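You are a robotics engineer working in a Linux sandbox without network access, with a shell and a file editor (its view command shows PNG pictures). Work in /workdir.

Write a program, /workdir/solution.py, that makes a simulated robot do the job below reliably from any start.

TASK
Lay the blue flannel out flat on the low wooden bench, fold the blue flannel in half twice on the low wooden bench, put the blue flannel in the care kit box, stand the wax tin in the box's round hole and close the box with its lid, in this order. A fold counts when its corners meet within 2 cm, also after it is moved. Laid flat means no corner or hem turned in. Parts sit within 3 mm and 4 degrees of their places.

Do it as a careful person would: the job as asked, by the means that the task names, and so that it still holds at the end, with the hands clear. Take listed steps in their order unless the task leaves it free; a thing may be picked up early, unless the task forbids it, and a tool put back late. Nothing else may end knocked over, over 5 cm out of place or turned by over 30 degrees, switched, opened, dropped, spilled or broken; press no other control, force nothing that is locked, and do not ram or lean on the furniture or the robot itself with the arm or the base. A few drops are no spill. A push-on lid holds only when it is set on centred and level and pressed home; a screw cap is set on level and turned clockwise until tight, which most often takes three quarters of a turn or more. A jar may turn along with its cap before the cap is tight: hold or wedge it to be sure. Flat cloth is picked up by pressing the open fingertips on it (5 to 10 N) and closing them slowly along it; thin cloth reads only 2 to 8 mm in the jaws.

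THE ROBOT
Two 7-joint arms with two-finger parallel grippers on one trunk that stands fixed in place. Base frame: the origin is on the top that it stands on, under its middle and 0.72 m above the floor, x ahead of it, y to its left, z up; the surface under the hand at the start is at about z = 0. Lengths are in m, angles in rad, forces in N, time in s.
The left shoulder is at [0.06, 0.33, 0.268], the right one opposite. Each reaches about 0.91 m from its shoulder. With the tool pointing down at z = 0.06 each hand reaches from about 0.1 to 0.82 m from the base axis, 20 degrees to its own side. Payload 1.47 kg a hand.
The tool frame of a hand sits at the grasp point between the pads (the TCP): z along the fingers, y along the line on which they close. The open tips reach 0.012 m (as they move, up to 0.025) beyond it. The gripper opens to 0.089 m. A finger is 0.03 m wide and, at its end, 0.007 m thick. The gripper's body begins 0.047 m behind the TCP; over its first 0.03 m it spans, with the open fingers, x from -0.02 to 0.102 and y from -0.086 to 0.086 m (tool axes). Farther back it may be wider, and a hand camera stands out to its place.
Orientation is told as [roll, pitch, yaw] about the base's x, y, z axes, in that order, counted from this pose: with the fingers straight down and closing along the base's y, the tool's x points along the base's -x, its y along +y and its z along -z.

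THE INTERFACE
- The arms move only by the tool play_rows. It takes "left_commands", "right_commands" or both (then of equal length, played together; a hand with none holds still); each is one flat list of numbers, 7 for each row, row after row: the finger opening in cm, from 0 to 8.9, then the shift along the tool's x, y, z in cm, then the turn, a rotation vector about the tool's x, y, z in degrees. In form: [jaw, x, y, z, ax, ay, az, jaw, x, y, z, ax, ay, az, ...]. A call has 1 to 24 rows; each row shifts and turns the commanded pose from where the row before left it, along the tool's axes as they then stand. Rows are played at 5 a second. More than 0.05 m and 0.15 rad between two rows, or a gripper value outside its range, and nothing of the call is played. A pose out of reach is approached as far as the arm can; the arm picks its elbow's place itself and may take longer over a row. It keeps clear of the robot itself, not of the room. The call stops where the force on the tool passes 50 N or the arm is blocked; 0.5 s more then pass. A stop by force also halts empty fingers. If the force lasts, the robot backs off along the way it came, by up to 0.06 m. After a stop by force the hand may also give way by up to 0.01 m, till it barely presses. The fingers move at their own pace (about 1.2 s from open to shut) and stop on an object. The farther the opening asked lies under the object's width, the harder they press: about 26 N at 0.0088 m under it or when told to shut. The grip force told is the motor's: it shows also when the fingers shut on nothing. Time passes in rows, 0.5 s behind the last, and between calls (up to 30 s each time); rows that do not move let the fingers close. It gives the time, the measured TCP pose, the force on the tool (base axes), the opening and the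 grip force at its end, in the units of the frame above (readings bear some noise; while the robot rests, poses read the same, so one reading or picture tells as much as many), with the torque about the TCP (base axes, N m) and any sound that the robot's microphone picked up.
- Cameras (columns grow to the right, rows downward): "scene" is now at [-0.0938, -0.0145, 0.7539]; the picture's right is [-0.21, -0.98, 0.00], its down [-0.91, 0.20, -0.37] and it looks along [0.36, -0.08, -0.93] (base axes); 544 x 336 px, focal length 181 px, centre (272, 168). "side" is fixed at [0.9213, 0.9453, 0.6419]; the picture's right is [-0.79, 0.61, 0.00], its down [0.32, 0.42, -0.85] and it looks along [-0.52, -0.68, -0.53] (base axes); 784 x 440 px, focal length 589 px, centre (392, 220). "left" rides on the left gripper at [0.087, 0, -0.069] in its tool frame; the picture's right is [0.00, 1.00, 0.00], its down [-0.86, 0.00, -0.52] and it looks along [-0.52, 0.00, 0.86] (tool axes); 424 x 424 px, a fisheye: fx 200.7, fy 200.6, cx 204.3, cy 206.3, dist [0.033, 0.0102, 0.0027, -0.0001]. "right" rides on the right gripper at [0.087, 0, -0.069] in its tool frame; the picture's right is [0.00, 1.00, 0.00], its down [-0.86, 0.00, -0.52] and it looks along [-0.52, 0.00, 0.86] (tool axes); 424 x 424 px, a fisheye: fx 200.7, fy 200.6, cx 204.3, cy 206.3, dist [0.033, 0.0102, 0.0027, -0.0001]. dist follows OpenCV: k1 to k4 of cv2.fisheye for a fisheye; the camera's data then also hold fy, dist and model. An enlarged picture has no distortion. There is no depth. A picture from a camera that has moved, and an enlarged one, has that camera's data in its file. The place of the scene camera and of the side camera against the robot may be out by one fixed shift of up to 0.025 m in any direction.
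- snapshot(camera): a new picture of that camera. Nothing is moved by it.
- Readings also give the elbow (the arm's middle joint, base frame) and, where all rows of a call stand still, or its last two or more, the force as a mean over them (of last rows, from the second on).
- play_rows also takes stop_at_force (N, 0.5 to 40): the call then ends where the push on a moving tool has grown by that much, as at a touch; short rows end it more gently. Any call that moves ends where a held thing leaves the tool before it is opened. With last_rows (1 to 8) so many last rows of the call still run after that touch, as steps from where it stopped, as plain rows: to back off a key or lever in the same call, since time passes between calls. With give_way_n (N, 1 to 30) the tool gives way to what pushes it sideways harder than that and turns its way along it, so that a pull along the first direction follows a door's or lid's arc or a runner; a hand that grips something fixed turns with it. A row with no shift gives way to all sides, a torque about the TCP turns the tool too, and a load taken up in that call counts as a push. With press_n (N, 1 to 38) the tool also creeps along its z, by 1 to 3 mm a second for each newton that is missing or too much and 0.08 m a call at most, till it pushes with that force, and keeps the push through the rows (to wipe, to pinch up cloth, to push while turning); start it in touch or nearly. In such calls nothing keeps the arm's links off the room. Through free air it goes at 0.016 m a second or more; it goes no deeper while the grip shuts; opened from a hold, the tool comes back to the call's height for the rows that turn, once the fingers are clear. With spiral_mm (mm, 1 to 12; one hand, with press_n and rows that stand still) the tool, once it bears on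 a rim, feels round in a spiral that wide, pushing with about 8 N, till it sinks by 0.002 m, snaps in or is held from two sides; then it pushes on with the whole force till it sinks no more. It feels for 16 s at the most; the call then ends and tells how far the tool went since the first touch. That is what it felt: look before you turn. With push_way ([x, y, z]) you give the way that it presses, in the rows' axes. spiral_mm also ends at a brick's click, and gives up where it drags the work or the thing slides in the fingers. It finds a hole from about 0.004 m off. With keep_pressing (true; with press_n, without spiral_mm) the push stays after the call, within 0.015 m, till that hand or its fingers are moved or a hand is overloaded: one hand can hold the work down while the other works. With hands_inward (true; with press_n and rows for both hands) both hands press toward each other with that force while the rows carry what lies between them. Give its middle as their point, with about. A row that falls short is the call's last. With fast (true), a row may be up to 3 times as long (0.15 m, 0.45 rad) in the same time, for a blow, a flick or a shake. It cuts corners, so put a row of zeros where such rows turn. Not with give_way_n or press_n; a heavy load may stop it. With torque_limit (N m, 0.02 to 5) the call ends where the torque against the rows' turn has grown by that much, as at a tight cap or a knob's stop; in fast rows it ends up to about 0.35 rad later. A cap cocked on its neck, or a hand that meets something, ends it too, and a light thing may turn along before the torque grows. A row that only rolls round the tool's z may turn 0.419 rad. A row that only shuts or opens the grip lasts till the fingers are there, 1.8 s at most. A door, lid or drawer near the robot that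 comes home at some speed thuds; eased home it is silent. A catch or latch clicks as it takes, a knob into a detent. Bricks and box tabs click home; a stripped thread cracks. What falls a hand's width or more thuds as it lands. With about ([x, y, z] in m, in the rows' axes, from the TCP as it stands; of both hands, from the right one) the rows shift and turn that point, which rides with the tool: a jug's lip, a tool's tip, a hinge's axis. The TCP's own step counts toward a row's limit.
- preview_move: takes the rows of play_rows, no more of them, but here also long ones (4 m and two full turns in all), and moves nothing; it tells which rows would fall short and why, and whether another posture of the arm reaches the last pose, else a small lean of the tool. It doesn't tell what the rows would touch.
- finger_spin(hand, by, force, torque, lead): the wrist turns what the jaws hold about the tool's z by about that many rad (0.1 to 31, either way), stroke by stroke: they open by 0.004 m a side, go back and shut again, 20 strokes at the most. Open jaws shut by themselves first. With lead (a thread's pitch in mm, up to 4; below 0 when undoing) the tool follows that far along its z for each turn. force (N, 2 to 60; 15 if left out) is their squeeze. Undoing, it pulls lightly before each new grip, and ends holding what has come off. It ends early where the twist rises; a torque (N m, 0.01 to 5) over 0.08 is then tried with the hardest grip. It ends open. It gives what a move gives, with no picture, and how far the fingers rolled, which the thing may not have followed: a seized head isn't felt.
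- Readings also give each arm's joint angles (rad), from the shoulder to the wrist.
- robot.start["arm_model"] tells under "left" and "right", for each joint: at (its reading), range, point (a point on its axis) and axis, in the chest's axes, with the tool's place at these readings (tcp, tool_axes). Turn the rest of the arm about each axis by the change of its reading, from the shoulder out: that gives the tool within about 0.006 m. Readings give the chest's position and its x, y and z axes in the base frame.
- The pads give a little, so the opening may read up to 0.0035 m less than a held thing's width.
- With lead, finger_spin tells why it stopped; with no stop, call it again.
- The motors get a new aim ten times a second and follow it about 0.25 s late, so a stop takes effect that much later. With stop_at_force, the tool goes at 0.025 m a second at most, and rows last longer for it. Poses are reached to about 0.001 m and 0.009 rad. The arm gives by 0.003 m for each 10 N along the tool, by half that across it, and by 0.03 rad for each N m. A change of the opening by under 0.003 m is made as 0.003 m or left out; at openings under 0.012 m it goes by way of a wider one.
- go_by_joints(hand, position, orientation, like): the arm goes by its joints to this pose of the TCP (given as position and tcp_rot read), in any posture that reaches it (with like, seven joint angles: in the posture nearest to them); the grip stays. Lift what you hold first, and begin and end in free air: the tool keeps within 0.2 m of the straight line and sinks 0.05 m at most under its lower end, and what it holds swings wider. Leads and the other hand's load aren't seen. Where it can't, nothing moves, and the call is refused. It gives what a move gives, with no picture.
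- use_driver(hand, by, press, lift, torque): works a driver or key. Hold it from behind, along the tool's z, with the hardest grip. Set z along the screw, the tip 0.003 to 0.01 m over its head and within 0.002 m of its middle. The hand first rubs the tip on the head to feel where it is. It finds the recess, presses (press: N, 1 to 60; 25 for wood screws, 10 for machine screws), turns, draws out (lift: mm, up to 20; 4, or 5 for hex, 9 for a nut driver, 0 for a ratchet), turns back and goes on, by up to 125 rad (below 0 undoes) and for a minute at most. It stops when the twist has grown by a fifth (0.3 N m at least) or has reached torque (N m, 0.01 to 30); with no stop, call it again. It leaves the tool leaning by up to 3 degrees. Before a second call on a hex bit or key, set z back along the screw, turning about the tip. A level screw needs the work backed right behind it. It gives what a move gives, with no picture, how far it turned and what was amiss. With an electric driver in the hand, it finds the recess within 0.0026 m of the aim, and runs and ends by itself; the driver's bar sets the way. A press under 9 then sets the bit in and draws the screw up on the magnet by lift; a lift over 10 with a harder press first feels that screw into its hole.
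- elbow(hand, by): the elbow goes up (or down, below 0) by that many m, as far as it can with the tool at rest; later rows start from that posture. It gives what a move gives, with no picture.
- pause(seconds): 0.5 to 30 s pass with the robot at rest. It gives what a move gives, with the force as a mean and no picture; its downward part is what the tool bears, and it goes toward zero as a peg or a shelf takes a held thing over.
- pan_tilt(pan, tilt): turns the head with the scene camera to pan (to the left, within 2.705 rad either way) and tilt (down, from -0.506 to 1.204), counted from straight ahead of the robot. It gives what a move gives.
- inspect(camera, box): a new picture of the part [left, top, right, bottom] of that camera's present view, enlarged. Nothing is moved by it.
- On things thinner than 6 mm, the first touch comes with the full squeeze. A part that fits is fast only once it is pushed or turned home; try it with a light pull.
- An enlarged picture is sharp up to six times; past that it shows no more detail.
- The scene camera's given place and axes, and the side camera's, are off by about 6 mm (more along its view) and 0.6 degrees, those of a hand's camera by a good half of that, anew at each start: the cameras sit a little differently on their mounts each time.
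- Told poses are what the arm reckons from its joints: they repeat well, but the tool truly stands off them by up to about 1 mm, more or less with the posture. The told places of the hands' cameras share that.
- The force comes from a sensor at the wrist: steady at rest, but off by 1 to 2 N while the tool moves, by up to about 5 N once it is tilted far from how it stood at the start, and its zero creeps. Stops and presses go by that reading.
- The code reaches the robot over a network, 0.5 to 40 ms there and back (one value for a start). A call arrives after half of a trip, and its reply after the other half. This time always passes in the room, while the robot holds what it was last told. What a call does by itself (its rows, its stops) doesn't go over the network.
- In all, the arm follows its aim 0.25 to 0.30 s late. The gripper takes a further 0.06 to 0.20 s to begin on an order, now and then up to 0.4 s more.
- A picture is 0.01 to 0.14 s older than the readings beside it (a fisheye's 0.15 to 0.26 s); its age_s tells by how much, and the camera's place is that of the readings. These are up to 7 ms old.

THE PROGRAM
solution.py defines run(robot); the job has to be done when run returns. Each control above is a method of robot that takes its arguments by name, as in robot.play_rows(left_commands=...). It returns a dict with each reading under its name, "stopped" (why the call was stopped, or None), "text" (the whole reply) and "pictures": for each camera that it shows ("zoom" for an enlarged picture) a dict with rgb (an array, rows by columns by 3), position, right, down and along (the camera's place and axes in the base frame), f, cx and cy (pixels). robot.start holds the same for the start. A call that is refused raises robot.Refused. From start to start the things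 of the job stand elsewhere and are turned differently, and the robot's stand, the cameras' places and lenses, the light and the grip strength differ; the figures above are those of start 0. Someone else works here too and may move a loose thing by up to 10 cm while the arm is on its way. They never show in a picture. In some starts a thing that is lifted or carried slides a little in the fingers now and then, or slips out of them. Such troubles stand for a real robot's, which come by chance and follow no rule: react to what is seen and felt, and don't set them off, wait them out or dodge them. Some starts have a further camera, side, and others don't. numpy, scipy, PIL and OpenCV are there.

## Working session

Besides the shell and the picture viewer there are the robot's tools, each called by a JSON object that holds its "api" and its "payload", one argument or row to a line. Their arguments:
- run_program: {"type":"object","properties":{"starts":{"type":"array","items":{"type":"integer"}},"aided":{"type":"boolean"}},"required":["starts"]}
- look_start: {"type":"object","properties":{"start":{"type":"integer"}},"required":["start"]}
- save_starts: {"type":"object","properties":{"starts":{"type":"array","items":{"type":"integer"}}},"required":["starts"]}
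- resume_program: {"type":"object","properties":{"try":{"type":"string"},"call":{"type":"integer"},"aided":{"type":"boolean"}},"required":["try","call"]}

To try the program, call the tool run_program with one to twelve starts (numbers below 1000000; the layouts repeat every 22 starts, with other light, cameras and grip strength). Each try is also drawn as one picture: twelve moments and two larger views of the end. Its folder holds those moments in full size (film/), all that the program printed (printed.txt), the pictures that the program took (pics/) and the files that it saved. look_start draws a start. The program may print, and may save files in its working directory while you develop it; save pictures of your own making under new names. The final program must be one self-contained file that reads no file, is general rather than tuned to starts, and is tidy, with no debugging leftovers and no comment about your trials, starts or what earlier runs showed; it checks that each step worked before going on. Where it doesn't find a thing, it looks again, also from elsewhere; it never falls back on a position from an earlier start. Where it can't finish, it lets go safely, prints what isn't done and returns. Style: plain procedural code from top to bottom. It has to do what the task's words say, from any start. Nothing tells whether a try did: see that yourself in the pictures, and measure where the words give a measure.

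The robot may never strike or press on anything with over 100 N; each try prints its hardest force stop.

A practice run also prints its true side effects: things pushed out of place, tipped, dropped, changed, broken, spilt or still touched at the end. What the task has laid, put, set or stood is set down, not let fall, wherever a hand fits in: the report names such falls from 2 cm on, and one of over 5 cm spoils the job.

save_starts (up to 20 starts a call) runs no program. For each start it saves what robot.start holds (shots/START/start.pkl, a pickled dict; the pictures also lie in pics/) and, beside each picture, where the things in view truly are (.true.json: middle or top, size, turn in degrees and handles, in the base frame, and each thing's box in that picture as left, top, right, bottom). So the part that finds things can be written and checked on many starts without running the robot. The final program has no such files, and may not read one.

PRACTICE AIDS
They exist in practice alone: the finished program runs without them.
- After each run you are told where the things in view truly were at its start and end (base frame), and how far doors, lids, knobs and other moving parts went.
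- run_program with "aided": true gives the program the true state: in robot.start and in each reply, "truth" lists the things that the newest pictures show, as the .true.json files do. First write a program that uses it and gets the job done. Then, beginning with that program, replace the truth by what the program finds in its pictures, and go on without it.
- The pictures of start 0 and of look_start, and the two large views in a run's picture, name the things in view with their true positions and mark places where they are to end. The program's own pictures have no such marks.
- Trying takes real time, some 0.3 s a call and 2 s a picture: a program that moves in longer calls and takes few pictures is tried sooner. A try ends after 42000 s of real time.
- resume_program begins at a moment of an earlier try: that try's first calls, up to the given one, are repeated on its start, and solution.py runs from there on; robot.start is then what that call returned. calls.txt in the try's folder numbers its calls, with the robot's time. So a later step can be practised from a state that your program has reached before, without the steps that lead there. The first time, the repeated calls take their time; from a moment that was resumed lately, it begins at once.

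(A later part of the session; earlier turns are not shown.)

```bash
cd /workdir && ls && wc -l src/*.py && cat src/clothact.py
```

```text
build.py
bz.py
cfeat.py
cfit.py
corners028.pkl
cornerset.py
cornv.py
cpair.py
cs.py
curl.py
cview.py
cz.py
dev.py
dog.py
ed.py
f2err.py
flatf.py
folderr.py
foldf.py
g1.py
g2.py
geo.py
gripv.py
heapv.py
inhand.py
j.py
lab.sh
lay.py
lidh.py
m.py
mkresume.py
mock.py
ov.py
pairf.py
phase.py
pics
raw.py
runs
second.py
seq.py
shear.py
shots
sides.py
solution.py
src
src_027
src_028
src_029
src_032
src_033
src_037
src_038
src_039
src_040
src_043
st.sh
start0
strokez.py
t_fold.py
teasev.py
tinf.py
tinh.py
tinv.py
tipd.py
tipe.py
tipf.py
tipg.py
tools_ov.py
tops.py
v
zoomg.py
    90 src/base.py
   575 src/clothact.py
   197 src/clothvis.py
   118 src/devlog.py
    45 src/e1.py
    30 src/e2.py
   108 src/e3.py
    20 src/e4.py
   155 src/e5.py
    92 src/e6.py
    25 src/e7.py
   134 src/find.py
    24 src/head.py
    28 src/l1.py
    44 src/l2.py
    34 src/l3.py
    86 src/l4.py
    73 src/l5.py
   310 src/motion.py
   149 src/plan.py
   213 src/rigid.py
   178 src/rigidact.py
    10 src/state.py
   125 src/vis.py
  2863 total

# ---------------------------------------------------------------- gripping the flannel

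def come_down(grips):
    """From above onto the flannel, ready to stop at anything hard."""
    must(move({hand: changed(grip, z=0.05) for hand, grip in grips.items()}, jaw_step=0.02))
    if move(grips, step=0.01, stop_at_force=12):
        must(move(grips, step=0.005, stop_at_force=12))


def squeeze(tracks, press):
    """Presses the open fingertips on the cloth and shuts them along it."""
    if play({hand: track[:1] * 2 + track for hand, track in tracks.items()}, press_n=press):
        play({hand: [changed(measured(hand), jaw=min(p[6], width(hand))) for p in track] for hand, track in tracks.items()}, press_n=press)
    for _ in range(2):
        if min(ROBOT[hand + "_grasp_force"] for hand in tracks) < 15:
            call("pause", seconds=0.6)
    note_bite(tracks)


def with_opening(p, jaw):
    """The pose with another opening and the fingertips as high as before: wide open, the fingers reach less far."""
    return np.r_[p[:3] + tool_axes(p)[:, 2] * np.interp(jaw, (0.04, 0.06, 0.075, OPEN), (0, 0.004, 0.008, 0.013)), p[3:6], jaw]


def levelled(grips, press):
    """Presses the open fingertips on the cloth; returns the grips rolled so that both fingers of each hand bear alike."""
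    free = {hand: np.array(ROBOT[hand + "_torque"]) for hand in grips}
    for _ in range(2):
        play({hand: [with_opening(grip, grip[6])] * 4 for hand, grip in grips.items()}, press_n=press)
        twist = {hand: (ROBOT[hand + "_torque"] - free[hand])[:2] @ heading(grip[3]) for hand, grip in grips.items()}
        log("twist", twist)
        grips = {hand: tipped(grip, -left_of(heading(grip[3])), 0.04 * twist[hand]) for hand, grip in grips.items()}
    return grips


def gather(grips, press=7):
    """Pushes the flannel up into a ridge between the fingertips."""
    come_down({hand: with_opening(grip, grip[6]) for hand, grip in grips.items()})
    rows = round(max(grip[6] for grip in grips.values()) / 0.01)
    squeeze({hand: [with_opening(grip, jaw) for jaw in (*np.linspace(grip[6], 0.013, rows), 0)] for hand, grip in levelled(grips, 7).items()}, press)


def scoop(hand, grip, inward):
    """One finger pushes the edge of the layers up against the other, which holds them down and gives way a little, so that
    the top layer doesn't bunch."""
    jaws = np.r_[np.arange(grip[6], 0.0125, -0.005), 0, 0]
    shares = np.minimum((grip[6] - jaws) / (grip[6] - 0.007), 1)
    come_down({hand: grip})
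    squeeze({hand: [changed(grip, xy=grip[:2] + inward * share * ((grip[6] - 0.007) / 2 + V["draw"]), jaw=jaw) for jaw, share in zip(jaws, shares)]}, 8)


def let_go(hands, opening=0.04, press=3):
    """Opens the fingers while they press, which flattens what they held, and draws the hands up."""
    jaws = [0, 0, 0, *np.linspace(0.0133, opening, round(opening / 0.013))]
    play({hand: [with_opening(measured(hand), jaw) for jaw in jaws] for hand in hands}, press_n=press)
    up = {hand: [changed(measured(hand), z=0.035, jaw=opening), leaned(hand, changed(measured(hand), z=0.1, jaw=opening, toward=(0, 0)))] for hand in hands}
    if move(up, step=[0.015, 0.04]):
        must(move(up, step=[0.015, 0.04]))


def free_hands():
    """Sets down whatever the hands hold, opens them and raises them, away from the other arm's shoulder."""
    for hand in sorted(HANDS, key=lambda hand: np.linalg.norm(measured(hand)[:2] - SHOULDER[other(hand)])):
        if holds(hand) and not holds(other(hand)):
            move({hand: changed(measured(hand), z=0.007)}, step=0.02, stop_at_force=5)
        if JAW[hand] == 0:
            move({hand: changed(measured(hand), jaw=width(hand) + 0.025)}, rest=2)
        p = measured(hand)
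        out = p[:2] - SHOULDER[other(hand)]
        if p[2] < 0.09 or np.linalg.norm(out) < 0.22:
            clear = changed(p, xy=p[:2] + unit(out) * max(0.26 - np.linalg.norm(out), 0), z=max(p[2], 0.12), toward=(0, 0))
            move({hand: leaned(hand, clear)}, step=0.02, stop_at_force=20)


# ---------------------------------------------------------------- laying the flannel flat
# A corner has its point, its two hems, and a side: which of them leads to the corner that the other hand takes.

def carried(p, pivot, to, turn):
    """A pose after the flannel has been turned about the pivot and brought with it to another place."""
    return np.r_[to + spun(p[:2] - pivot, turn), p[2], p[3] + turn, spun(p[4:6], turn), p[6]]


def carried_corner(corner, to):
    """A gripped corner as it lies when the hand has gone on to another pose."""
    grip, turn = corner["grip"], to[3] - corner["grip"][3]
    return dict(corner, grip=to, point=to[:2] + spun(corner["point"] - grip[:2], turn), hems=spun(corner["hems"], turn))


def with_grip(corner, misses):
    """The corner with a grip across a hem, the outer finger on the hem and the inner one clear of folds. After a miss it is
    the other hem, after more the bite is wider."""
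    side, opening = corner["side"], V["bite"] + 0.011 * min(misses // 2, 2)
    side ^= int(corner["runs"][1 - side] < min(40, corner["runs"][side])) ^ misses % 2
    hem = corner["hems"][side]
    return dict(corner, grip=pose(corner["point"] + 0.009 * hem + (0.005 + opening / 2) * left_of(hem) * (1 - 2 * side), 0.007, angle_of(hem), opening))


def dragged(hand, corner, anchor):
    """The hand's pose when it has dragged a gripped corner away from the anchor."""
    end = drag_end(hand, anchor, corner["grip"][:2])
    return pose(end, 0.02, corner["grip"][3] + wrap(angle_of(anchor - end) - angle_of(corner["hems"].sum(0))), 0)


def spread_plan(corners, first, held):
    """The paths of both hands till the flannel lies at the work place, or None. The first hand brings its corner to held
    before the other takes its own."""
    trailing = 1 - 2 * corners["right"]["side"]
    centre, along = work_place(trailing)
    back = trailing * left_of(along)
    line = centre - back * (SIDE / 2 - 0.012)
    taken = {**corners, first: carried_corner(corners[first], held)}
    across = unit(taken["left"]["grip"][:2] - taken["right"]["grip"][:2])
    paths = {}
    for hand, sign in zip(HANDS, (1, -1)):
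        grip, hem = taken[hand]["grip"], taken[hand]["hems"][taken[hand]["side"]]
        yaw = grip[3] + wrap(angle_of(-sign * across) - angle_of(hem)) + wrap(angle_of(along) - angle_of(across))
        taking = [corners[hand]["grip"], held, held] if hand == first else [changed(grip, z=ABSENT), changed(grip, z=0.1), grip]
        paths[hand] = taking + [changed(grip, xy=grip[:2] - 0.008 * sign * across, z=0.12, jaw=0),
                                pose(line + 0.36 * back + 0.115 * sign * along, 0.275, yaw, 0), pose(line + 0.135 * sign * along, 0.01, yaw, 0)]
    paths = best_turns(paths)
    return paths and {"paths": paths, "centre": centre, "along": along, "back": back, "line": line}


def tease(corners):
    """Presses shut fingertips on the very tips of corners and draws them out of the heap, clear of its pleats."""
    paths = {}
    for hand, corner in corners.items():
        out, straighter = -unit(corner["hems"].sum(0)), int(np.argmax(corner["runs"]))
        way = spun(-corner["hems"][straighter], 0.8 - 1.6 * straighter)
        choices = [free_stretch(hand, corner["point"] - 0.005 * out, spun(way, turn), V["tease"] - 0.02 * abs(turn), -5, 0.015) for turn in (0, 0.4, -0.4, 0.8, -0.8, 1.2, -1.2)]
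        paths[hand] = max(choices, key=lambda path: np.linalg.norm(path[2] - path[1]) if path else -1)
        STAT.append("tease %s%s(%d,%d):%.0f" % (hand[0], corner_name(corner["point"]), *corner["runs"], 1000 * np.linalg.norm(paths[hand][2] - paths[hand][1]) if paths[hand] else -1))
    if len(paths) > 1 and all(paths.values()):
        before, after = (np.linalg.norm((paths["left"][k] - paths["right"][k])[:2]) for k in (1, 2))
        share = np.clip((0.272 - before) / max(after - before, 0.001), 0.4, 1)
        STAT.append("share%.2f" % share)
        paths = {hand: [*path[:2], path[1] + share * (path[2] - path[1])] for hand, path in paths.items()}
    if not stroke(paths, 5) and len(paths) > 1:
        STAT.append("singly")
        for hand, path in paths.items():
            stroke({hand: path}, 5)


def take_corner(hand, corner, misses):
    """Tells whether the fingers got a sound bite. They don't shut on more than one layer: that would tangle the flannel."""
    grip = corner["grip"]
    travel({hand: changed(grip, z=0.1)})
    come_down({hand: grip})
    play({hand: [grip] * 4}, press_n=7)
    STAT.append("(%d,%d)z%.1f" % (*corner["runs"], 1000 * measured(hand)[2]))
    if measured(hand)[2] > V["thick"] + 0.0005 * misses:
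        must(move({hand: leaned(hand, changed(grip, z=0.1, toward=(0, 0)))}))
        tease({hand: corner})
        return False
    squeeze({hand: list(np.linspace(changed(grip, z=measured(hand)[2]), changed(grip, z=measured(hand)[2], jaw=0), 5))}, 7)
    if 0.0017 < width(hand) < 0.012:
        return True
    let_go([hand], grip[6])
    return False


def first_corner(view, misses):
    """Chooses two neighbouring corners. Returns the hand that takes the surer one, the corners, the plan, and whether the
    second has to be looked for again once the first has been pulled."""
    found, outline = corners_around("left", view["outline"])
    lid_gaps = point_gaps(outline, footprint("lid"))
    under_lid = lid_gaps.min() < 0.012
    for doubt, a, b in neighbours(found, outline)[:8]:
        for corners in sorted(({"left": a, "right": b}, {"left": b, "right": a}), key=lambda c: -pair_room(c["left"]["point"], c["right"]["point"])):
            corners = {hand: with_grip(corner, misses) for hand, corner in corners.items()}
            room = {hand: min(finger_room(corner["grip"]) - 0.002, reach_room(hand, corner["point"], 0.04) + 0.02) for hand, corner in corners.items()}
            first = min(HANDS, key=lambda hand: corners[hand]["doubt"] + 100 * (room[hand] < 0) + 3.5 * (hand == "right")
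                        + 8 * (under_lid and np.linalg.norm(corners[hand]["point"] - outline[lid_gaps.argmin()]) < 0.12))
            if room[first] < 0 or corners[first]["doubt"] > 4.5:
                continue
            grip, away = corners[first]["grip"], corners[first]["grip"][:2] - corners[other(first)]["grip"][:2]
            if not under_lid and room[other(first)] > 0 and doubt < 6.5 and pair_room(corners["left"]["point"], corners["right"]["point"]) > -0.06:
                for pull in np.maximum(np.array([0.14, 0.18, 0.21, 0.24]) - np.linalg.norm(away), 0):
                    held = changed(grip, xy=grip[:2] + unit(away) * pull, z=0.012, jaw=0)
                    plan = finger_room(held) > 0 and spread_plan(corners, first, held)
                    if plan:
                        note_pair(corners, first, held)
                        return first, corners, plan, pull > 0.045
            tail = lid_gaps.argmin() if under_lid else np.linalg.norm(outline - grip[:2], axis=1).argmax()
            held = dragged(first, corners[first], outline[tail])
            moved = carried_corner(corners[first], held)
            hem = unit(moved["hems"].sum(0) + moved["hems"][moved["side"]])
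            corners[other(first)] = with_grip({"point": moved["point"] + 0.28 * hem, "hems": np.array([-hem, -hem]), "runs": (0, 0), "side": 1 - moved["side"]}, 0)
            plan = spread_plan(corners, first, held)
            log("pair", doubt, first, corners, held, bool(plan))
            if plan:
                note_pair(corners, first, held)
                return first, corners, plan, True
    raise Trouble("no corner can be taken")


def second_corner(first, corner, near, misses):
    """Looks with the free hand for the neighbour of the corner that the first hand holds."""
    hand, choices = other(first), []
    for found, side in product(corners_around(hand, rectangle(near, 0, (0.21, 0.21)))[0], (0, 1)):
        chord = corner["point"] - found["point"]
        misfit = max(np.linalg.norm(chord) - 0.305, 0) * 200 + max(0.23 - np.linalg.norm(chord), 0) * 20 + 2.5 * (1 - found["hems"][side] @ unit(chord))
        choices.append((found["doubt"] + misfit + 10 * min(np.linalg.norm(found["point"] - near), 0.1) + (side == corner["side"]), dict(found, side=side)))
    for (doubt, found), more in product(sorted(choices, key=lambda choice: choice[0]), (0, 1)):
        if doubt < 8 and np.linalg.norm(corner["point"] - found["point"]) > 0.12:
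            corners = {first: dict(corner, side=1 - found["side"]), hand: with_grip(found, misses + more)}
            plan = finger_room(corners[hand]["grip"]) > 0.002 and reach_room(hand, found["point"], 0.04) > -0.02 and spread_plan(corners, first, corner["grip"])
            log("second", doubt, corners[hand], bool(plan))
            if plan:
                note_pair(corners, first, corner["grip"])
                return corners, plan
    raise Trouble("no second corner can be taken")


def trail(hand, end):
    """Lays what hangs from one hand out in a line, from above the anchor to the end."""
    must(move({hand: [leaned(hand, changed(end, xy=hanging_anchor(hand), z=0.3)), end]}, step=0.035))
    AT["flannel"] = (hanging_anchor(hand) + end[:2]) / 2


def hanging_anchor(hand):
    return work_place(-1)[0] + np.array([0.04, -0.17] if hand == "left" else [0.0, 0.19])


def pull_taut(plan):
    """Moves the raised hands apart till the hem between them pulls; returns half their distance."""
    tops, along = {hand: path[4] for hand, path in plan["paths"].items()}, plan["along"]
    middle, pulls = (tops["left"][:2] + tops["right"][:2]) / 2, []
    for half in (0.11, 0.119, 0.126, 0.131, 0.135, 0.138, 0.1405, 0.143, 0.1455):
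        must(move({hand: leaned(hand, changed(tops[hand], xy=middle + sign * along * half)) for hand, sign in zip(HANDS, (1, -1))}))
        pulls.append((np.array(ROBOT["right_wrist_force"]) - ROBOT["left_wrist_force"])[:2] @ along / 2)
< truncated lines 331-420 >
...: best_turn(hand, path) for hand, path in paths.items()})
    if not paths:
        return False
    travel({hand: leaned(hand, changed(path[0], z=0.08)) for hand, path in paths.items()})
    come_down({hand: path[0] for hand, path in paths.items()})
    must(move({hand: path[1] for hand, path in paths.items()}, step=0.008))
    rows = max(7, int(np.linalg.norm([path[2] - path[1] for path in paths.values()], axis=1).max() / 0.007))
    play({hand: [path[1]] * 3 + list(np.linspace(path[1], path[2], rows)) for hand, path in paths.items()}, press_n=press)
    must(move({hand: [changed(measured(hand), z=0.04), leaned(hand, changed(measured(hand), z=0.1, jaw=0.04))] for hand in paths}))
    return True


def free_stretch(hand, start, way, length, lead=0, height=0.007):
    """Where a stroke comes down to a height, lead millimetres along its way, and the ends of as much of it as there is
    room for; or None."""
    stops = [leaned(hand, pose(start + 0.001 * k * way, 0.005, angle_of(way) + np.pi / 2, 0)) for k in range(min(lead, 0), round(1000 * length) + 1)]
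    stops = stops[:np.cumprod([finger_room(p) > 0.002 and reach_room(hand, p[:2], 0.06) > 0 for p in stops]).sum()]
    return stops and [changed(stops[:max(lead, 0) + 1][-1], z=height), stops[:max(-lead, 0) + 1][-1], stops[-1]]


def smooth(view, done):
    """Strokes the two corners of a hem outward; done holds the ways that the stroked hems faced. First comes the hem that
    the hands held, which stands up in a ridge and is pushed over inward before it is drawn out, then the shortest hem,
    then the opposite one."""
    corners, kind = corners_of(view), len(done) % 3
    lengths, outward = side_lengths(corners), np.array([-left_of(unit(side)) for side in np.roll(corners, -1, 0) - corners])
    for k in np.argsort(lengths if kind == 1 else outward @ (done[-1] if kind else -AT.get("hem", outward[0]))):
        ends, paths = max(corners[[[k, (k + 1) % 4], [(k + 1) % 4, k]]], key=lambda ends: pair_room(*ends)), {}
        for hand, (end, far) in zip(HANDS, (ends, ends[::-1])):
            diagonal, apart = unit(end - corners.mean(0)), unit(end - far)
            if kind:
                paths[hand] = free_stretch(hand, end - 0.012 * diagonal, unit(diagonal + 0.75 * apart), 0.028 + 0.6 * (SIDE - lengths[k]), -30)
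            else:
                paths[hand] = free_stretch(hand, end - 0.016 * apart - 0.001 * (V["lead"] + 3) * outward[k], unit(outward[k] + 0.2 * apart),
                                           0.001 * V["lead"] + 0.012 + SIDE - min(lengths[k - 1], lengths[k - 3]), V["lead"], 0.017)
        if stroke(paths, 4):
            STAT.append("hem%d %.0f " % (kind, 1000 * lengths[k]) + "/".join("%s%s:%.0f" % (h[0], corner_name(e), 1000 * np.linalg.norm(paths[h][2][:2] - paths[h][1][:2])) for h, e in zip(HANDS, ends)))
            return done.append(outward[k])
    raise Trouble("no hem can be stroked")


def skew(view):
    """By how much the diagonal from the first corner is longer than the other."""
    corners = corners_of(view)
    return np.linalg.norm(corners[0] - corners[2]) - np.linalg.norm(corners[1] - corners[3])


def diagonal_turn(view):
    """The direction of the diagonal from the first corner as a doubled angle, so that the other diagonal has the opposite one."""
    corners = corners_of(view)
    return heading(2 * angle_of(corners[0] - corners[2]))


def square_up(view, excess):
    """Stretches the diagonal that is too short: cloth gives on the bias, and the corners of a skewed square don't meet in a fold."""
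    corners, k, pull = corners_of(view), int(excess > 0), abs(excess) / 3.1 + 0.0035
    for inset in (0.045, 0.065, 0.085):
        for ends in sorted(corners[[[k, k + 2], [k + 2, k]]], key=lambda ends: -pair_room(*ends)):
            ways = [unit(end - corners.mean(0)) for end in ends]
            if stroke({hand: free_stretch(hand, end - inset * way, way, pull) for hand, end, way in zip(HANDS, ends, ways)}, 5):
                STAT.append("diag %s%s in%.0f pull%.1f" % (corner_name(ends[0]), corner_name(ends[1]), 1000 * inset, 1000 * pull))
                return
    raise Trouble("the flannel can't be pulled square")


# ---------------------------------------------------------------- folding the flannel

def tipped(p, way, angle):
    """The pose with the wrist tipped along way about the fingertips."""
    return pose_of(p[:3], Rot.from_rotvec(np.r_[left_of(way) * angle, 0]).as_matrix() @ tool_axes(p), p[3], p[6])


def leave_crease(hands, way, ahead, rise, opening):
    """Opens the fingers backward and draws the hands away forward, so that the crease lies down."""
    paths = {}
    for hand in hands:
        p = changed(measured(hand), jaw=0.016)
        closing = tool_axes(p)[:, 1]
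        p[:3] -= 0.004 * closing * np.sign(closing[:2] @ way)
        away = changed(p, xy=p[:2] + ahead * way, z=p[2] + rise, jaw=opening)
        paths[hand] = [p, away, leaned(hand, changed(away, z=0.1, toward=(0, 0)))]
    must(move({hand: path[0] for hand, path in paths.items()}, rest=2))
    must(move({hand: path[1:] for hand, path in paths.items()}, step=[0.008, 0.03]))


def fold(grips, take, thick, tip, bias, outlook, creases):
    """Takes the flannel on the line of the fold, lifts it till both halves hang, and lays them down together with the
    hands tipped forward. The lower half goes round the outside of the bend and needs more length, so the grips lie a bias
    toward the upper. creases: the ways that the creases face which the flannel has already."""
    opening = grips["left"][6]
    hang = (SIDE - opening) / 2
    landing = ((hang + 0.08, hang + 0.029, 0), (hang - 0.01, hang - 0.015, 0.3 * tip), (0.025, 0.019 + thick, tip), (0, 0.008 + thick, tip))
    middle, way, turn = landing_place(grips, landing, outlook)
    grips = {hand: changed(grip, xy=grip[:2] - bias * spun(way, -turn)) for hand, grip in grips.items()}
    pivot, crease, paths = (grips["left"][:2] + grips["right"][:2]) / 2, middle + crease_ahead(grips) * way, {}
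    share = next((share for share in (1, 0.8, 0.6, 0.4, 0.2) if all(
        within_reach(hand, tipped(carried(grip, pivot, crease + 0.035 * way, turn), way, share * landing[-1][2])) for hand, grip in grips.items())), 0)
    STAT.append("way%.0f turn%.0f tip%.2f" % (np.degrees(angle_of(way)), np.degrees(turn), share * landing[-1][2]))
    for hand, grip in grips.items():
        down = [tipped(changed(carried(grip, pivot, crease - behind * way, turn), z=z, jaw=0), way, share * tip) for behind, z, tip in landing]
        top = changed(grip, z=down[0][2], jaw=0)
        path = np.array([top, carried(top, pivot, (pivot + crease - landing[0][0] * way) / 2, turn / 2)] + down)
        paths[hand] = np.vstack([grip, path])
    paths = best_turns(paths)
    if paths is None:
        raise Trouble("the hands have no room to fold")
    log("fold paths", paths, way_gap(paths["left"], paths["right"]))
    travel({hand: changed(path[0], z=0.1) for hand, path in paths.items()})
    for hand, grip in take({hand: path[0] for hand, path in paths.items()}).items():
        paths[hand][:, :2] += spun(grip[:2] - paths[hand][0, :2], paths[hand][:, 3] - grip[3])
    spy("fold pinched", np.r_[pivot, 0.02], 0.17)
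    AT["flannel"], AT["creases"] = middle, [spun(known, turn) for known in creases] + [way]
    must(move({hand: path[1:4] for hand, path in paths.items()}, step=0.025, rest=2))
    note_bite(paths)
    spy("fold top", np.mean([path[3][:3] for path in paths.values()], 0) - [0, 0, 0.08], 0.2)
    must(move({hand: path[4:] for hand, path in paths.items()}, step=0.02))
    spy("fold landed", np.r_[middle, 0.01], 0.18)
    leave_crease(HANDS, way, opening / 2 + 0.013, 0.006, 0.036)


def take_single(grips):
    gather(grips)
    note_gather(grips)
    if not all(0.0015 < width(hand) < 0.006 and measured(hand)[2] < 0.0032 for hand in HANDS):
        let_go(HANDS, grips["left"][6], 7)
        raise Trouble("the fingers got a poor bite")
    return grips


def take_double(grips, hem_hand):
    """Gathers both layers; a bite that is too thin holds only one, and one that is too thick is wedged and won't hold."""
    inward = unit(grips[other(hem_hand)][:2] - grips[hem_hand][:2])
    for deeper, press, least in ((0.007, 11, 0.0034), (0.012, 14, 0.0034), (0.007, 14, 0.003), (0, 14, 0.003)):
        tried = {**grips, hem_hand: changed(grips[hem_hand], xy=grips[hem_hand][:2] + deeper * inward)}
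        STAT.append("\n   in%.0f p%.0f" % (1000 * deeper + 3, press))
        gather(tried, press)
        note_gather(tried, hem_hand)
        if least < width(hem_hand) < 0.0075 and width(other(hem_hand)) > 0.0018:
            return tried
        let_go(HANDS, 0.045, 7)
    raise Trouble("the fingers got a poor bite")


def fold_first(view):
    """What a side lacks in length is curled up at the hem that the hands held, so its true middle lies toward that hem."""
    corners = corners_of(view)
    sides = (np.roll(corners, -1, 0) - corners) / side_lengths(corners)[:, None]
    curled = np.clip(SIDE + 0.0015 - side_lengths(corners), 0, 0.01) * (sides @ AT.get("hem", np.zeros(2)))
    mids = (corners + np.roll(corners, -1, 0) + curled[:, None] * sides) / 2
    k = max(range(4), key=lambda k: pair_room(mids[k], mids[k - 2]))
    along, grips = unit(mids[k] - mids[k - 2]), {}
    for hand, mid, sign in zip(HANDS, (mids[k], mids[k - 2]), (1, -1)):
        choices = [pose(mid - sign * inset * along, 0.007, angle_of(along), 0.045) for inset in (0.012, 0.02, 0.028, 0.036)]
        grips[hand] = max(choices, key=lambda grip: min(finger_room(grip), 0.006))
    fold(grips, take_single, 0.0015, 0.35, V["bias1"],
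         lambda middle, way, turn: before_second(middle, way) - 0.06 * (spun(way, -turn) @ AT.get("hem", np.zeros(2)) > 0.5), [])


def edge_toward(view, out, shift=0):
    """The middle of the side of the folded flannel that faces about this way, on its very edge, and the side's normal."""
    corners = corners_of(view)
    sides = np.roll(corners, -1, 0) - corners
    k = cross(out, sides / side_lengths(corners)[:, None]).argmax()
    mid, out = corners[k] + sides[k] / 2 + shift, -left_of(unit(sides[k]))
    d = view["outline"] - mid
    near = (np.abs(cross(out, d)) < 0.02) & (np.abs(d @ out) < 0.04)
    return mid + out * np.median(d[near] @ out), out


def fold_second(view):
    crease, hem = (edge_toward(view, sign * AT["creases"][0])[0] for sign in (1, -1))
    middle, across = (crease + hem) / 2, unit(hem - crease)
    hem_hand = "left" if second_room(middle, across) > second_room(middle, -across) else "right"
    STAT.append("hem %s" % hem_hand[0])
    grips = {hem_hand: pose(hem - 0.003 * across, 0.008, angle_of(-across), 0.045),
             other(hem_hand): pose(crease + 0.017 * across, 0.012, angle_of(across), 0.045, -0.25 * across)}
    fold(grips, lambda grips: take_double(grips, hem_hand), 0.0034, V["tip"], V["bias2"], lambda middle, way, turn: before_box(middle, way), AT["creases"][:1])


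def into_box(view):
    """Takes the folded flannel by its last crease and draws it low over the box's near wall onto the felt."""
    crease, out = edge_toward(view, AT["creases"][1])
    aside = -np.sign(left_of(out) @ AT["creases"][0]) * 0.015
    point, (felt, forward) = crease + aside * left_of(out), way_into_box()
    grip = pose(point - 0.011 * out, 0.01, angle_of(out) + np.pi / 2, 0.042, 0.07 * out)
    held = changed(grip, xy=point - (0.02 + V["draw"]) * out, z=0.04, jaw=0, toward=(0, 0))
    yaw = grip[3] + wrap(angle_of(forward) - angle_of(out))
    over = [leaned("left", pose(felt + aside * left_of(forward) + ahead * forward, z, yaw, 0))
            for ahead, z in ((-0.17, 0.035), (-0.135, 0.07), (-0.07, 0.07), (0.01, 0.05), (0.055, 0.016))]
    path = best_turn("left", [grip, held] + over)
    travel({"left": changed(path[0], z=0.1)})
    scoop("left", path[0], -out)
    must(move({"left": path[1]}, step=0.015, rest=2))
    note_bite(["left"])
    spy("scoop lifted", np.r_[point - 0.04 * out, 0.02], 0.12)
    if not holds("left"):
        raise Trouble("the fingers caught nothing")
    AT["flannel"], AT["creases"] = felt, [spun(way, yaw - grip[3]) for way in AT["creases"]]
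    must(move({"left": path[2:]}, step=0.02))
    note_bite(["left"])
    spy("box landed", np.r_[felt, 0.03], 0.16)
    leave_crease(["left"], forward, 0.02, 0.025, 0.026)


def lies_in_box(view):
    return inside(rectangle(way_into_box()[0], AT["box"][2], (0.2, 0.2)), view["outline"]) > -0.003


def pack_flannel():
    """Looks at the flannel and does the next thing that it needs, till it lies in the box, folded twice."""
    folds, expected, failures, spreads, misses, teased, stroked, pulls, grain, upset = -1, -1, 0, 0, 0, 0, [], 0, np.zeros(2), False
    while ROBOT["clock"] < V["limit"] + 30 * expected:
        try:
            if upset:
                free_hands()
                find_things(sweep(0))
            view, upset = see_flannel((0.39, 0.39, 0.33, 0.26)[expected + 1]), False
            shown = folds_shown(view, len(stroked) > 2)
            cloth_stat(shown, view)
            if shown is None or shown > expected or (shown == 0 and len(stroked) < V["strokes"]) or (shown == folds and failures > 3):
                shown = -1
            failures *= shown == folds
            folds, expected = shown, shown + 1
            grain = grain * bool(stroked) + skew(view) * diagonal_turn(view) * (pulls == 0)
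            excess = skew(view) + 0.003 * np.sign(grain @ diagonal_turn(view))
            if folds == 0 and abs(excess) > 0.003 + 0.001 * pulls and pulls < 3:
                pulls, expected = pulls + 1, 0
                square_up(view, excess)
            elif folds == 0:
                spreads = 1
                fold_first(view)
            elif folds == 1:
                spreads, stroked, pulls = 2, [], 0
                fold_second(view)
            elif folds == 2:
                expected = 2
                locate("box")
                if lies_in_box(view):
                    return
                into_box(view)
            elif view["area"] > (0.95 if stroked else 0.8) * SIDE**2 and squarely(view) and len(stroked) < 6 and failures < 2:
                smooth(view, stroked)
            elif spreads > (1 if view["area"] < 0.62 * SIDE**2 else 4) or misses > 4 or point_gaps(view["outline"], footprint("box")).min() < -0.02:
                spreads, misses, teased, stroked, pulls = 0, 0, 0, [], 0
                STAT.append("shake")
                shake_out(view)
            else:
                spreads, stroked, pulls = spreads + 1, [], 0
                outcome, failures = spread(view, misses, teased), 0
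                spreads, misses, teased = (spreads, 0, 0) if outcome == "spread" else (spreads - 1, misses + (outcome == "missed"), teased + 1)
        except Trouble as trouble:
            note_trouble(trouble)
            failures, upset = failures + 1, True
    raise Trouble("the flannel would not lie as it should")
```

```bash
cd /workdir && sed -n 218,330p src/clothact.py
```

```text
    must(move({hand: [leaned(hand, changed(end, xy=hanging_anchor(hand), z=0.3)), end]}, step=0.035))
    AT["flannel"] = (hanging_anchor(hand) + end[:2]) / 2


def hanging_anchor(hand):
    return work_place(-1)[0] + np.array([0.04, -0.17] if hand == "left" else [0.0, 0.19])


def pull_taut(plan):
    """Moves the raised hands apart till the hem between them pulls; returns half their distance."""
    tops, along = {hand: path[4] for hand, path in plan["paths"].items()}, plan["along"]
    middle, pulls = (tops["left"][:2] + tops["right"][:2]) / 2, []
    for half in (0.11, 0.119, 0.126, 0.131, 0.135, 0.138, 0.1405, 0.143, 0.1455):
        must(move({hand: leaned(hand, changed(tops[hand], xy=middle + sign * along * half)) for hand, sign in zip(HANDS, (1, -1))}))
        pulls.append((np.array(ROBOT["right_wrist_force"]) - ROBOT["left_wrist_force"])[:2] @ along / 2)
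        if pulls[-1] > min(pulls[0], 0.3) + 0.6:
            break
    log("span", 2 * half, np.round(pulls, 2))
    STAT.append("span%.0f" % (2000 * half))
    return half - 0.002 * (pulls[-1] > 2)


def lay_out(plan):
    """Lifts the flannel by the two corners held and lays it down, its lower hem grazing the bench so that it trails."""
    paths, along, back = plan["paths"], plan["along"], plan["back"]
    must(move({hand: path[3] for hand, path in paths.items()}, step=0.025))
    if not all(map(holds, HANDS)):
        raise Trouble("a corner slipped out of the fingers")
    half = pull_taut(plan)
    spy("taut", np.r_[plan["line"] + 0.3 * back, 0.15], 0.32)
    must(move({hand: [leaned(hand, changed(paths[hand][5], xy=plan["line"] + back * behind + sign * along * half, z=z))
                      for behind, z in ((0.22, 0.237), (0.03, 0.022), (0, 0.007))] for hand, sign in zip(HANDS, (1, -1))}, step=0.03))
    let_go(HANDS)
    AT["flannel"], AT["hem"], AT["creases"] = plan["centre"], -back, []


def spread(view, misses, teased):
    """Takes the flannel by two neighbouring corners and lays it out; tells what came of it. Where one slips, the other is kept."""
    first, corners, plan, look_again = first_corner(view, misses)
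    pleated = {hand: corner for hand, corner in corners.items() if "doubt" in corner and min(corner["runs"]) < (52, 32, 0)[min(teased, 2)]}
    if pleated and view["area"] < 0.9 * SIDE**2:
        tease(pleated)
        return "teased"
    path = plan["paths"][first]
    corner, near = dict(corners[first], grip=path[0]), corners[other(first)]["point"]
    if not take_corner(first, corner, misses):
        return "missed"
    misses = 0
    must(move({first: [changed(p, z=0.012 + 0.018 * look_again, jaw=0) for p in path[:2]] + [path[1]]}, step=0.025))
    for _ in range(4):
        if look_again:
            corners, plan = second_corner(first, carried_corner(corner, measured(first)), near, misses)
        hand, look_again, corner = other(first), True, dict(corner, side=corners[first]["side"])
        corners = {first: corner, hand: dict(corners[hand], grip=plan["paths"][hand][2])}
        near = corners[hand]["point"]
        if not take_corner(hand, corners[hand], misses):
            misses += 1
            continue
        try:
            lay_out(plan)
            return "spread"
        except Trouble:
            STAT.append("slip")
            if holds("left") == holds("right"):
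                raise
        first = "left" if holds("left") else "right"
        corner = corners[first]
        move({other(first): leaned(other(first), changed(measured(other(first)), z=max(measured(other(first))[2], 0.12), jaw=0.04))})
        travel({})
        end = dragged(first, carried_corner(corner, measured(first)), hanging_anchor(first))
        end[3] = within_turn(first, end[:2], end[3])
        trail(first, end)
        near = end[:2] + 0.26 * unit(hanging_anchor(first) - end[:2])
    raise Trouble("the flannel would not spread")


def shake_out(view):
    """Lifts the flannel by its top layer, so that its folds fall open, and lays it down in a line. It is taken near its
    outline, or in the middle if it is drawn out already."""
    depth = cv2.distanceTransform(view["mask"], cv2.DIST_L2, 3)
    spots = view["points"][depth > min(28, 0.7 * depth.max())][::7, :2]
    gaps = np.array([point_gaps(spots, thing) for thing in things()])
    gaps[0] = np.abs(gaps[0] + WALL / 2)
    room = np.minimum(gaps.min(0) - 0.035, 0.75 - np.linalg.norm(spots - SHOULDER["left"], axis=1))
    outward = np.sign(0.18 - cv2.minEnclosingCircle(view["outline"].astype(np.float32))[1])
    free_corner = view["centre"] - 0.04 * sum(AT.pop("creases", []))
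    spot = spots[(outward * np.linalg.norm(spots - view["centre"], axis=1) + 5 * (spots - view["centre"]) @ (free_corner - view["centre"]) + 10 * np.minimum(room, 0)).argmax()]
    grip = best_turn("left", leaned("left", pose(spot, 0.012, angle_of(spot - view["centre"]), 0.045)))
    travel({"left": changed(grip, z=0.1)})
    gather({"left": grip})
    if not holds("left"):
        raise Trouble("the fingers caught nothing")
    must(move({"left": leaned("left", changed(grip, z=0.2, jaw=0))}, step=0.03))
    anchor = hanging_anchor("left")
    end = drag_end("left", anchor, anchor)
    yaw = within_turn("left", end, grip[3])
    must(move({"left": leaned("left", pose((anchor + end) / 2, 0.41, yaw, 0))}, rest=4))
    trail("left", pose(end, 0.008, yaw, 0))
    let_go(["left"])


def stroke(paths, press):
    """Glides shut fingertips over the flannel, which lays over what stands up, then presses and draws them on. Tells
    whether they had room to."""
    paths = all(paths.values()) and (best_turns(paths) if len(paths) > 1 else {hand: best_turn(hand, path) for hand, path in paths.items()})
    if not paths:
        return False
    travel({hand: leaned(hand, changed(path[0], z=0.08)) for hand, path in paths.items()})
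    come_down({hand: path[0] for hand, path in paths.items()})
    must(move({hand: path[1] for hand, path in paths.items()}, step=0.008))
    rows = max(7, int(np.linalg.norm([path[2] - path[1] for path in paths.values()], axis=1).max() / 0.007))
    play({hand: [path[1]] * 3 + list(np.linspace(path[1], path[2], rows)) for hand, path in paths.items()}, press_n=press)
    must(move({hand: [changed(measured(hand), z=0.04), leaned(hand, changed(measured(hand), z=0.1, jaw=0.04))] for hand in paths}))
```

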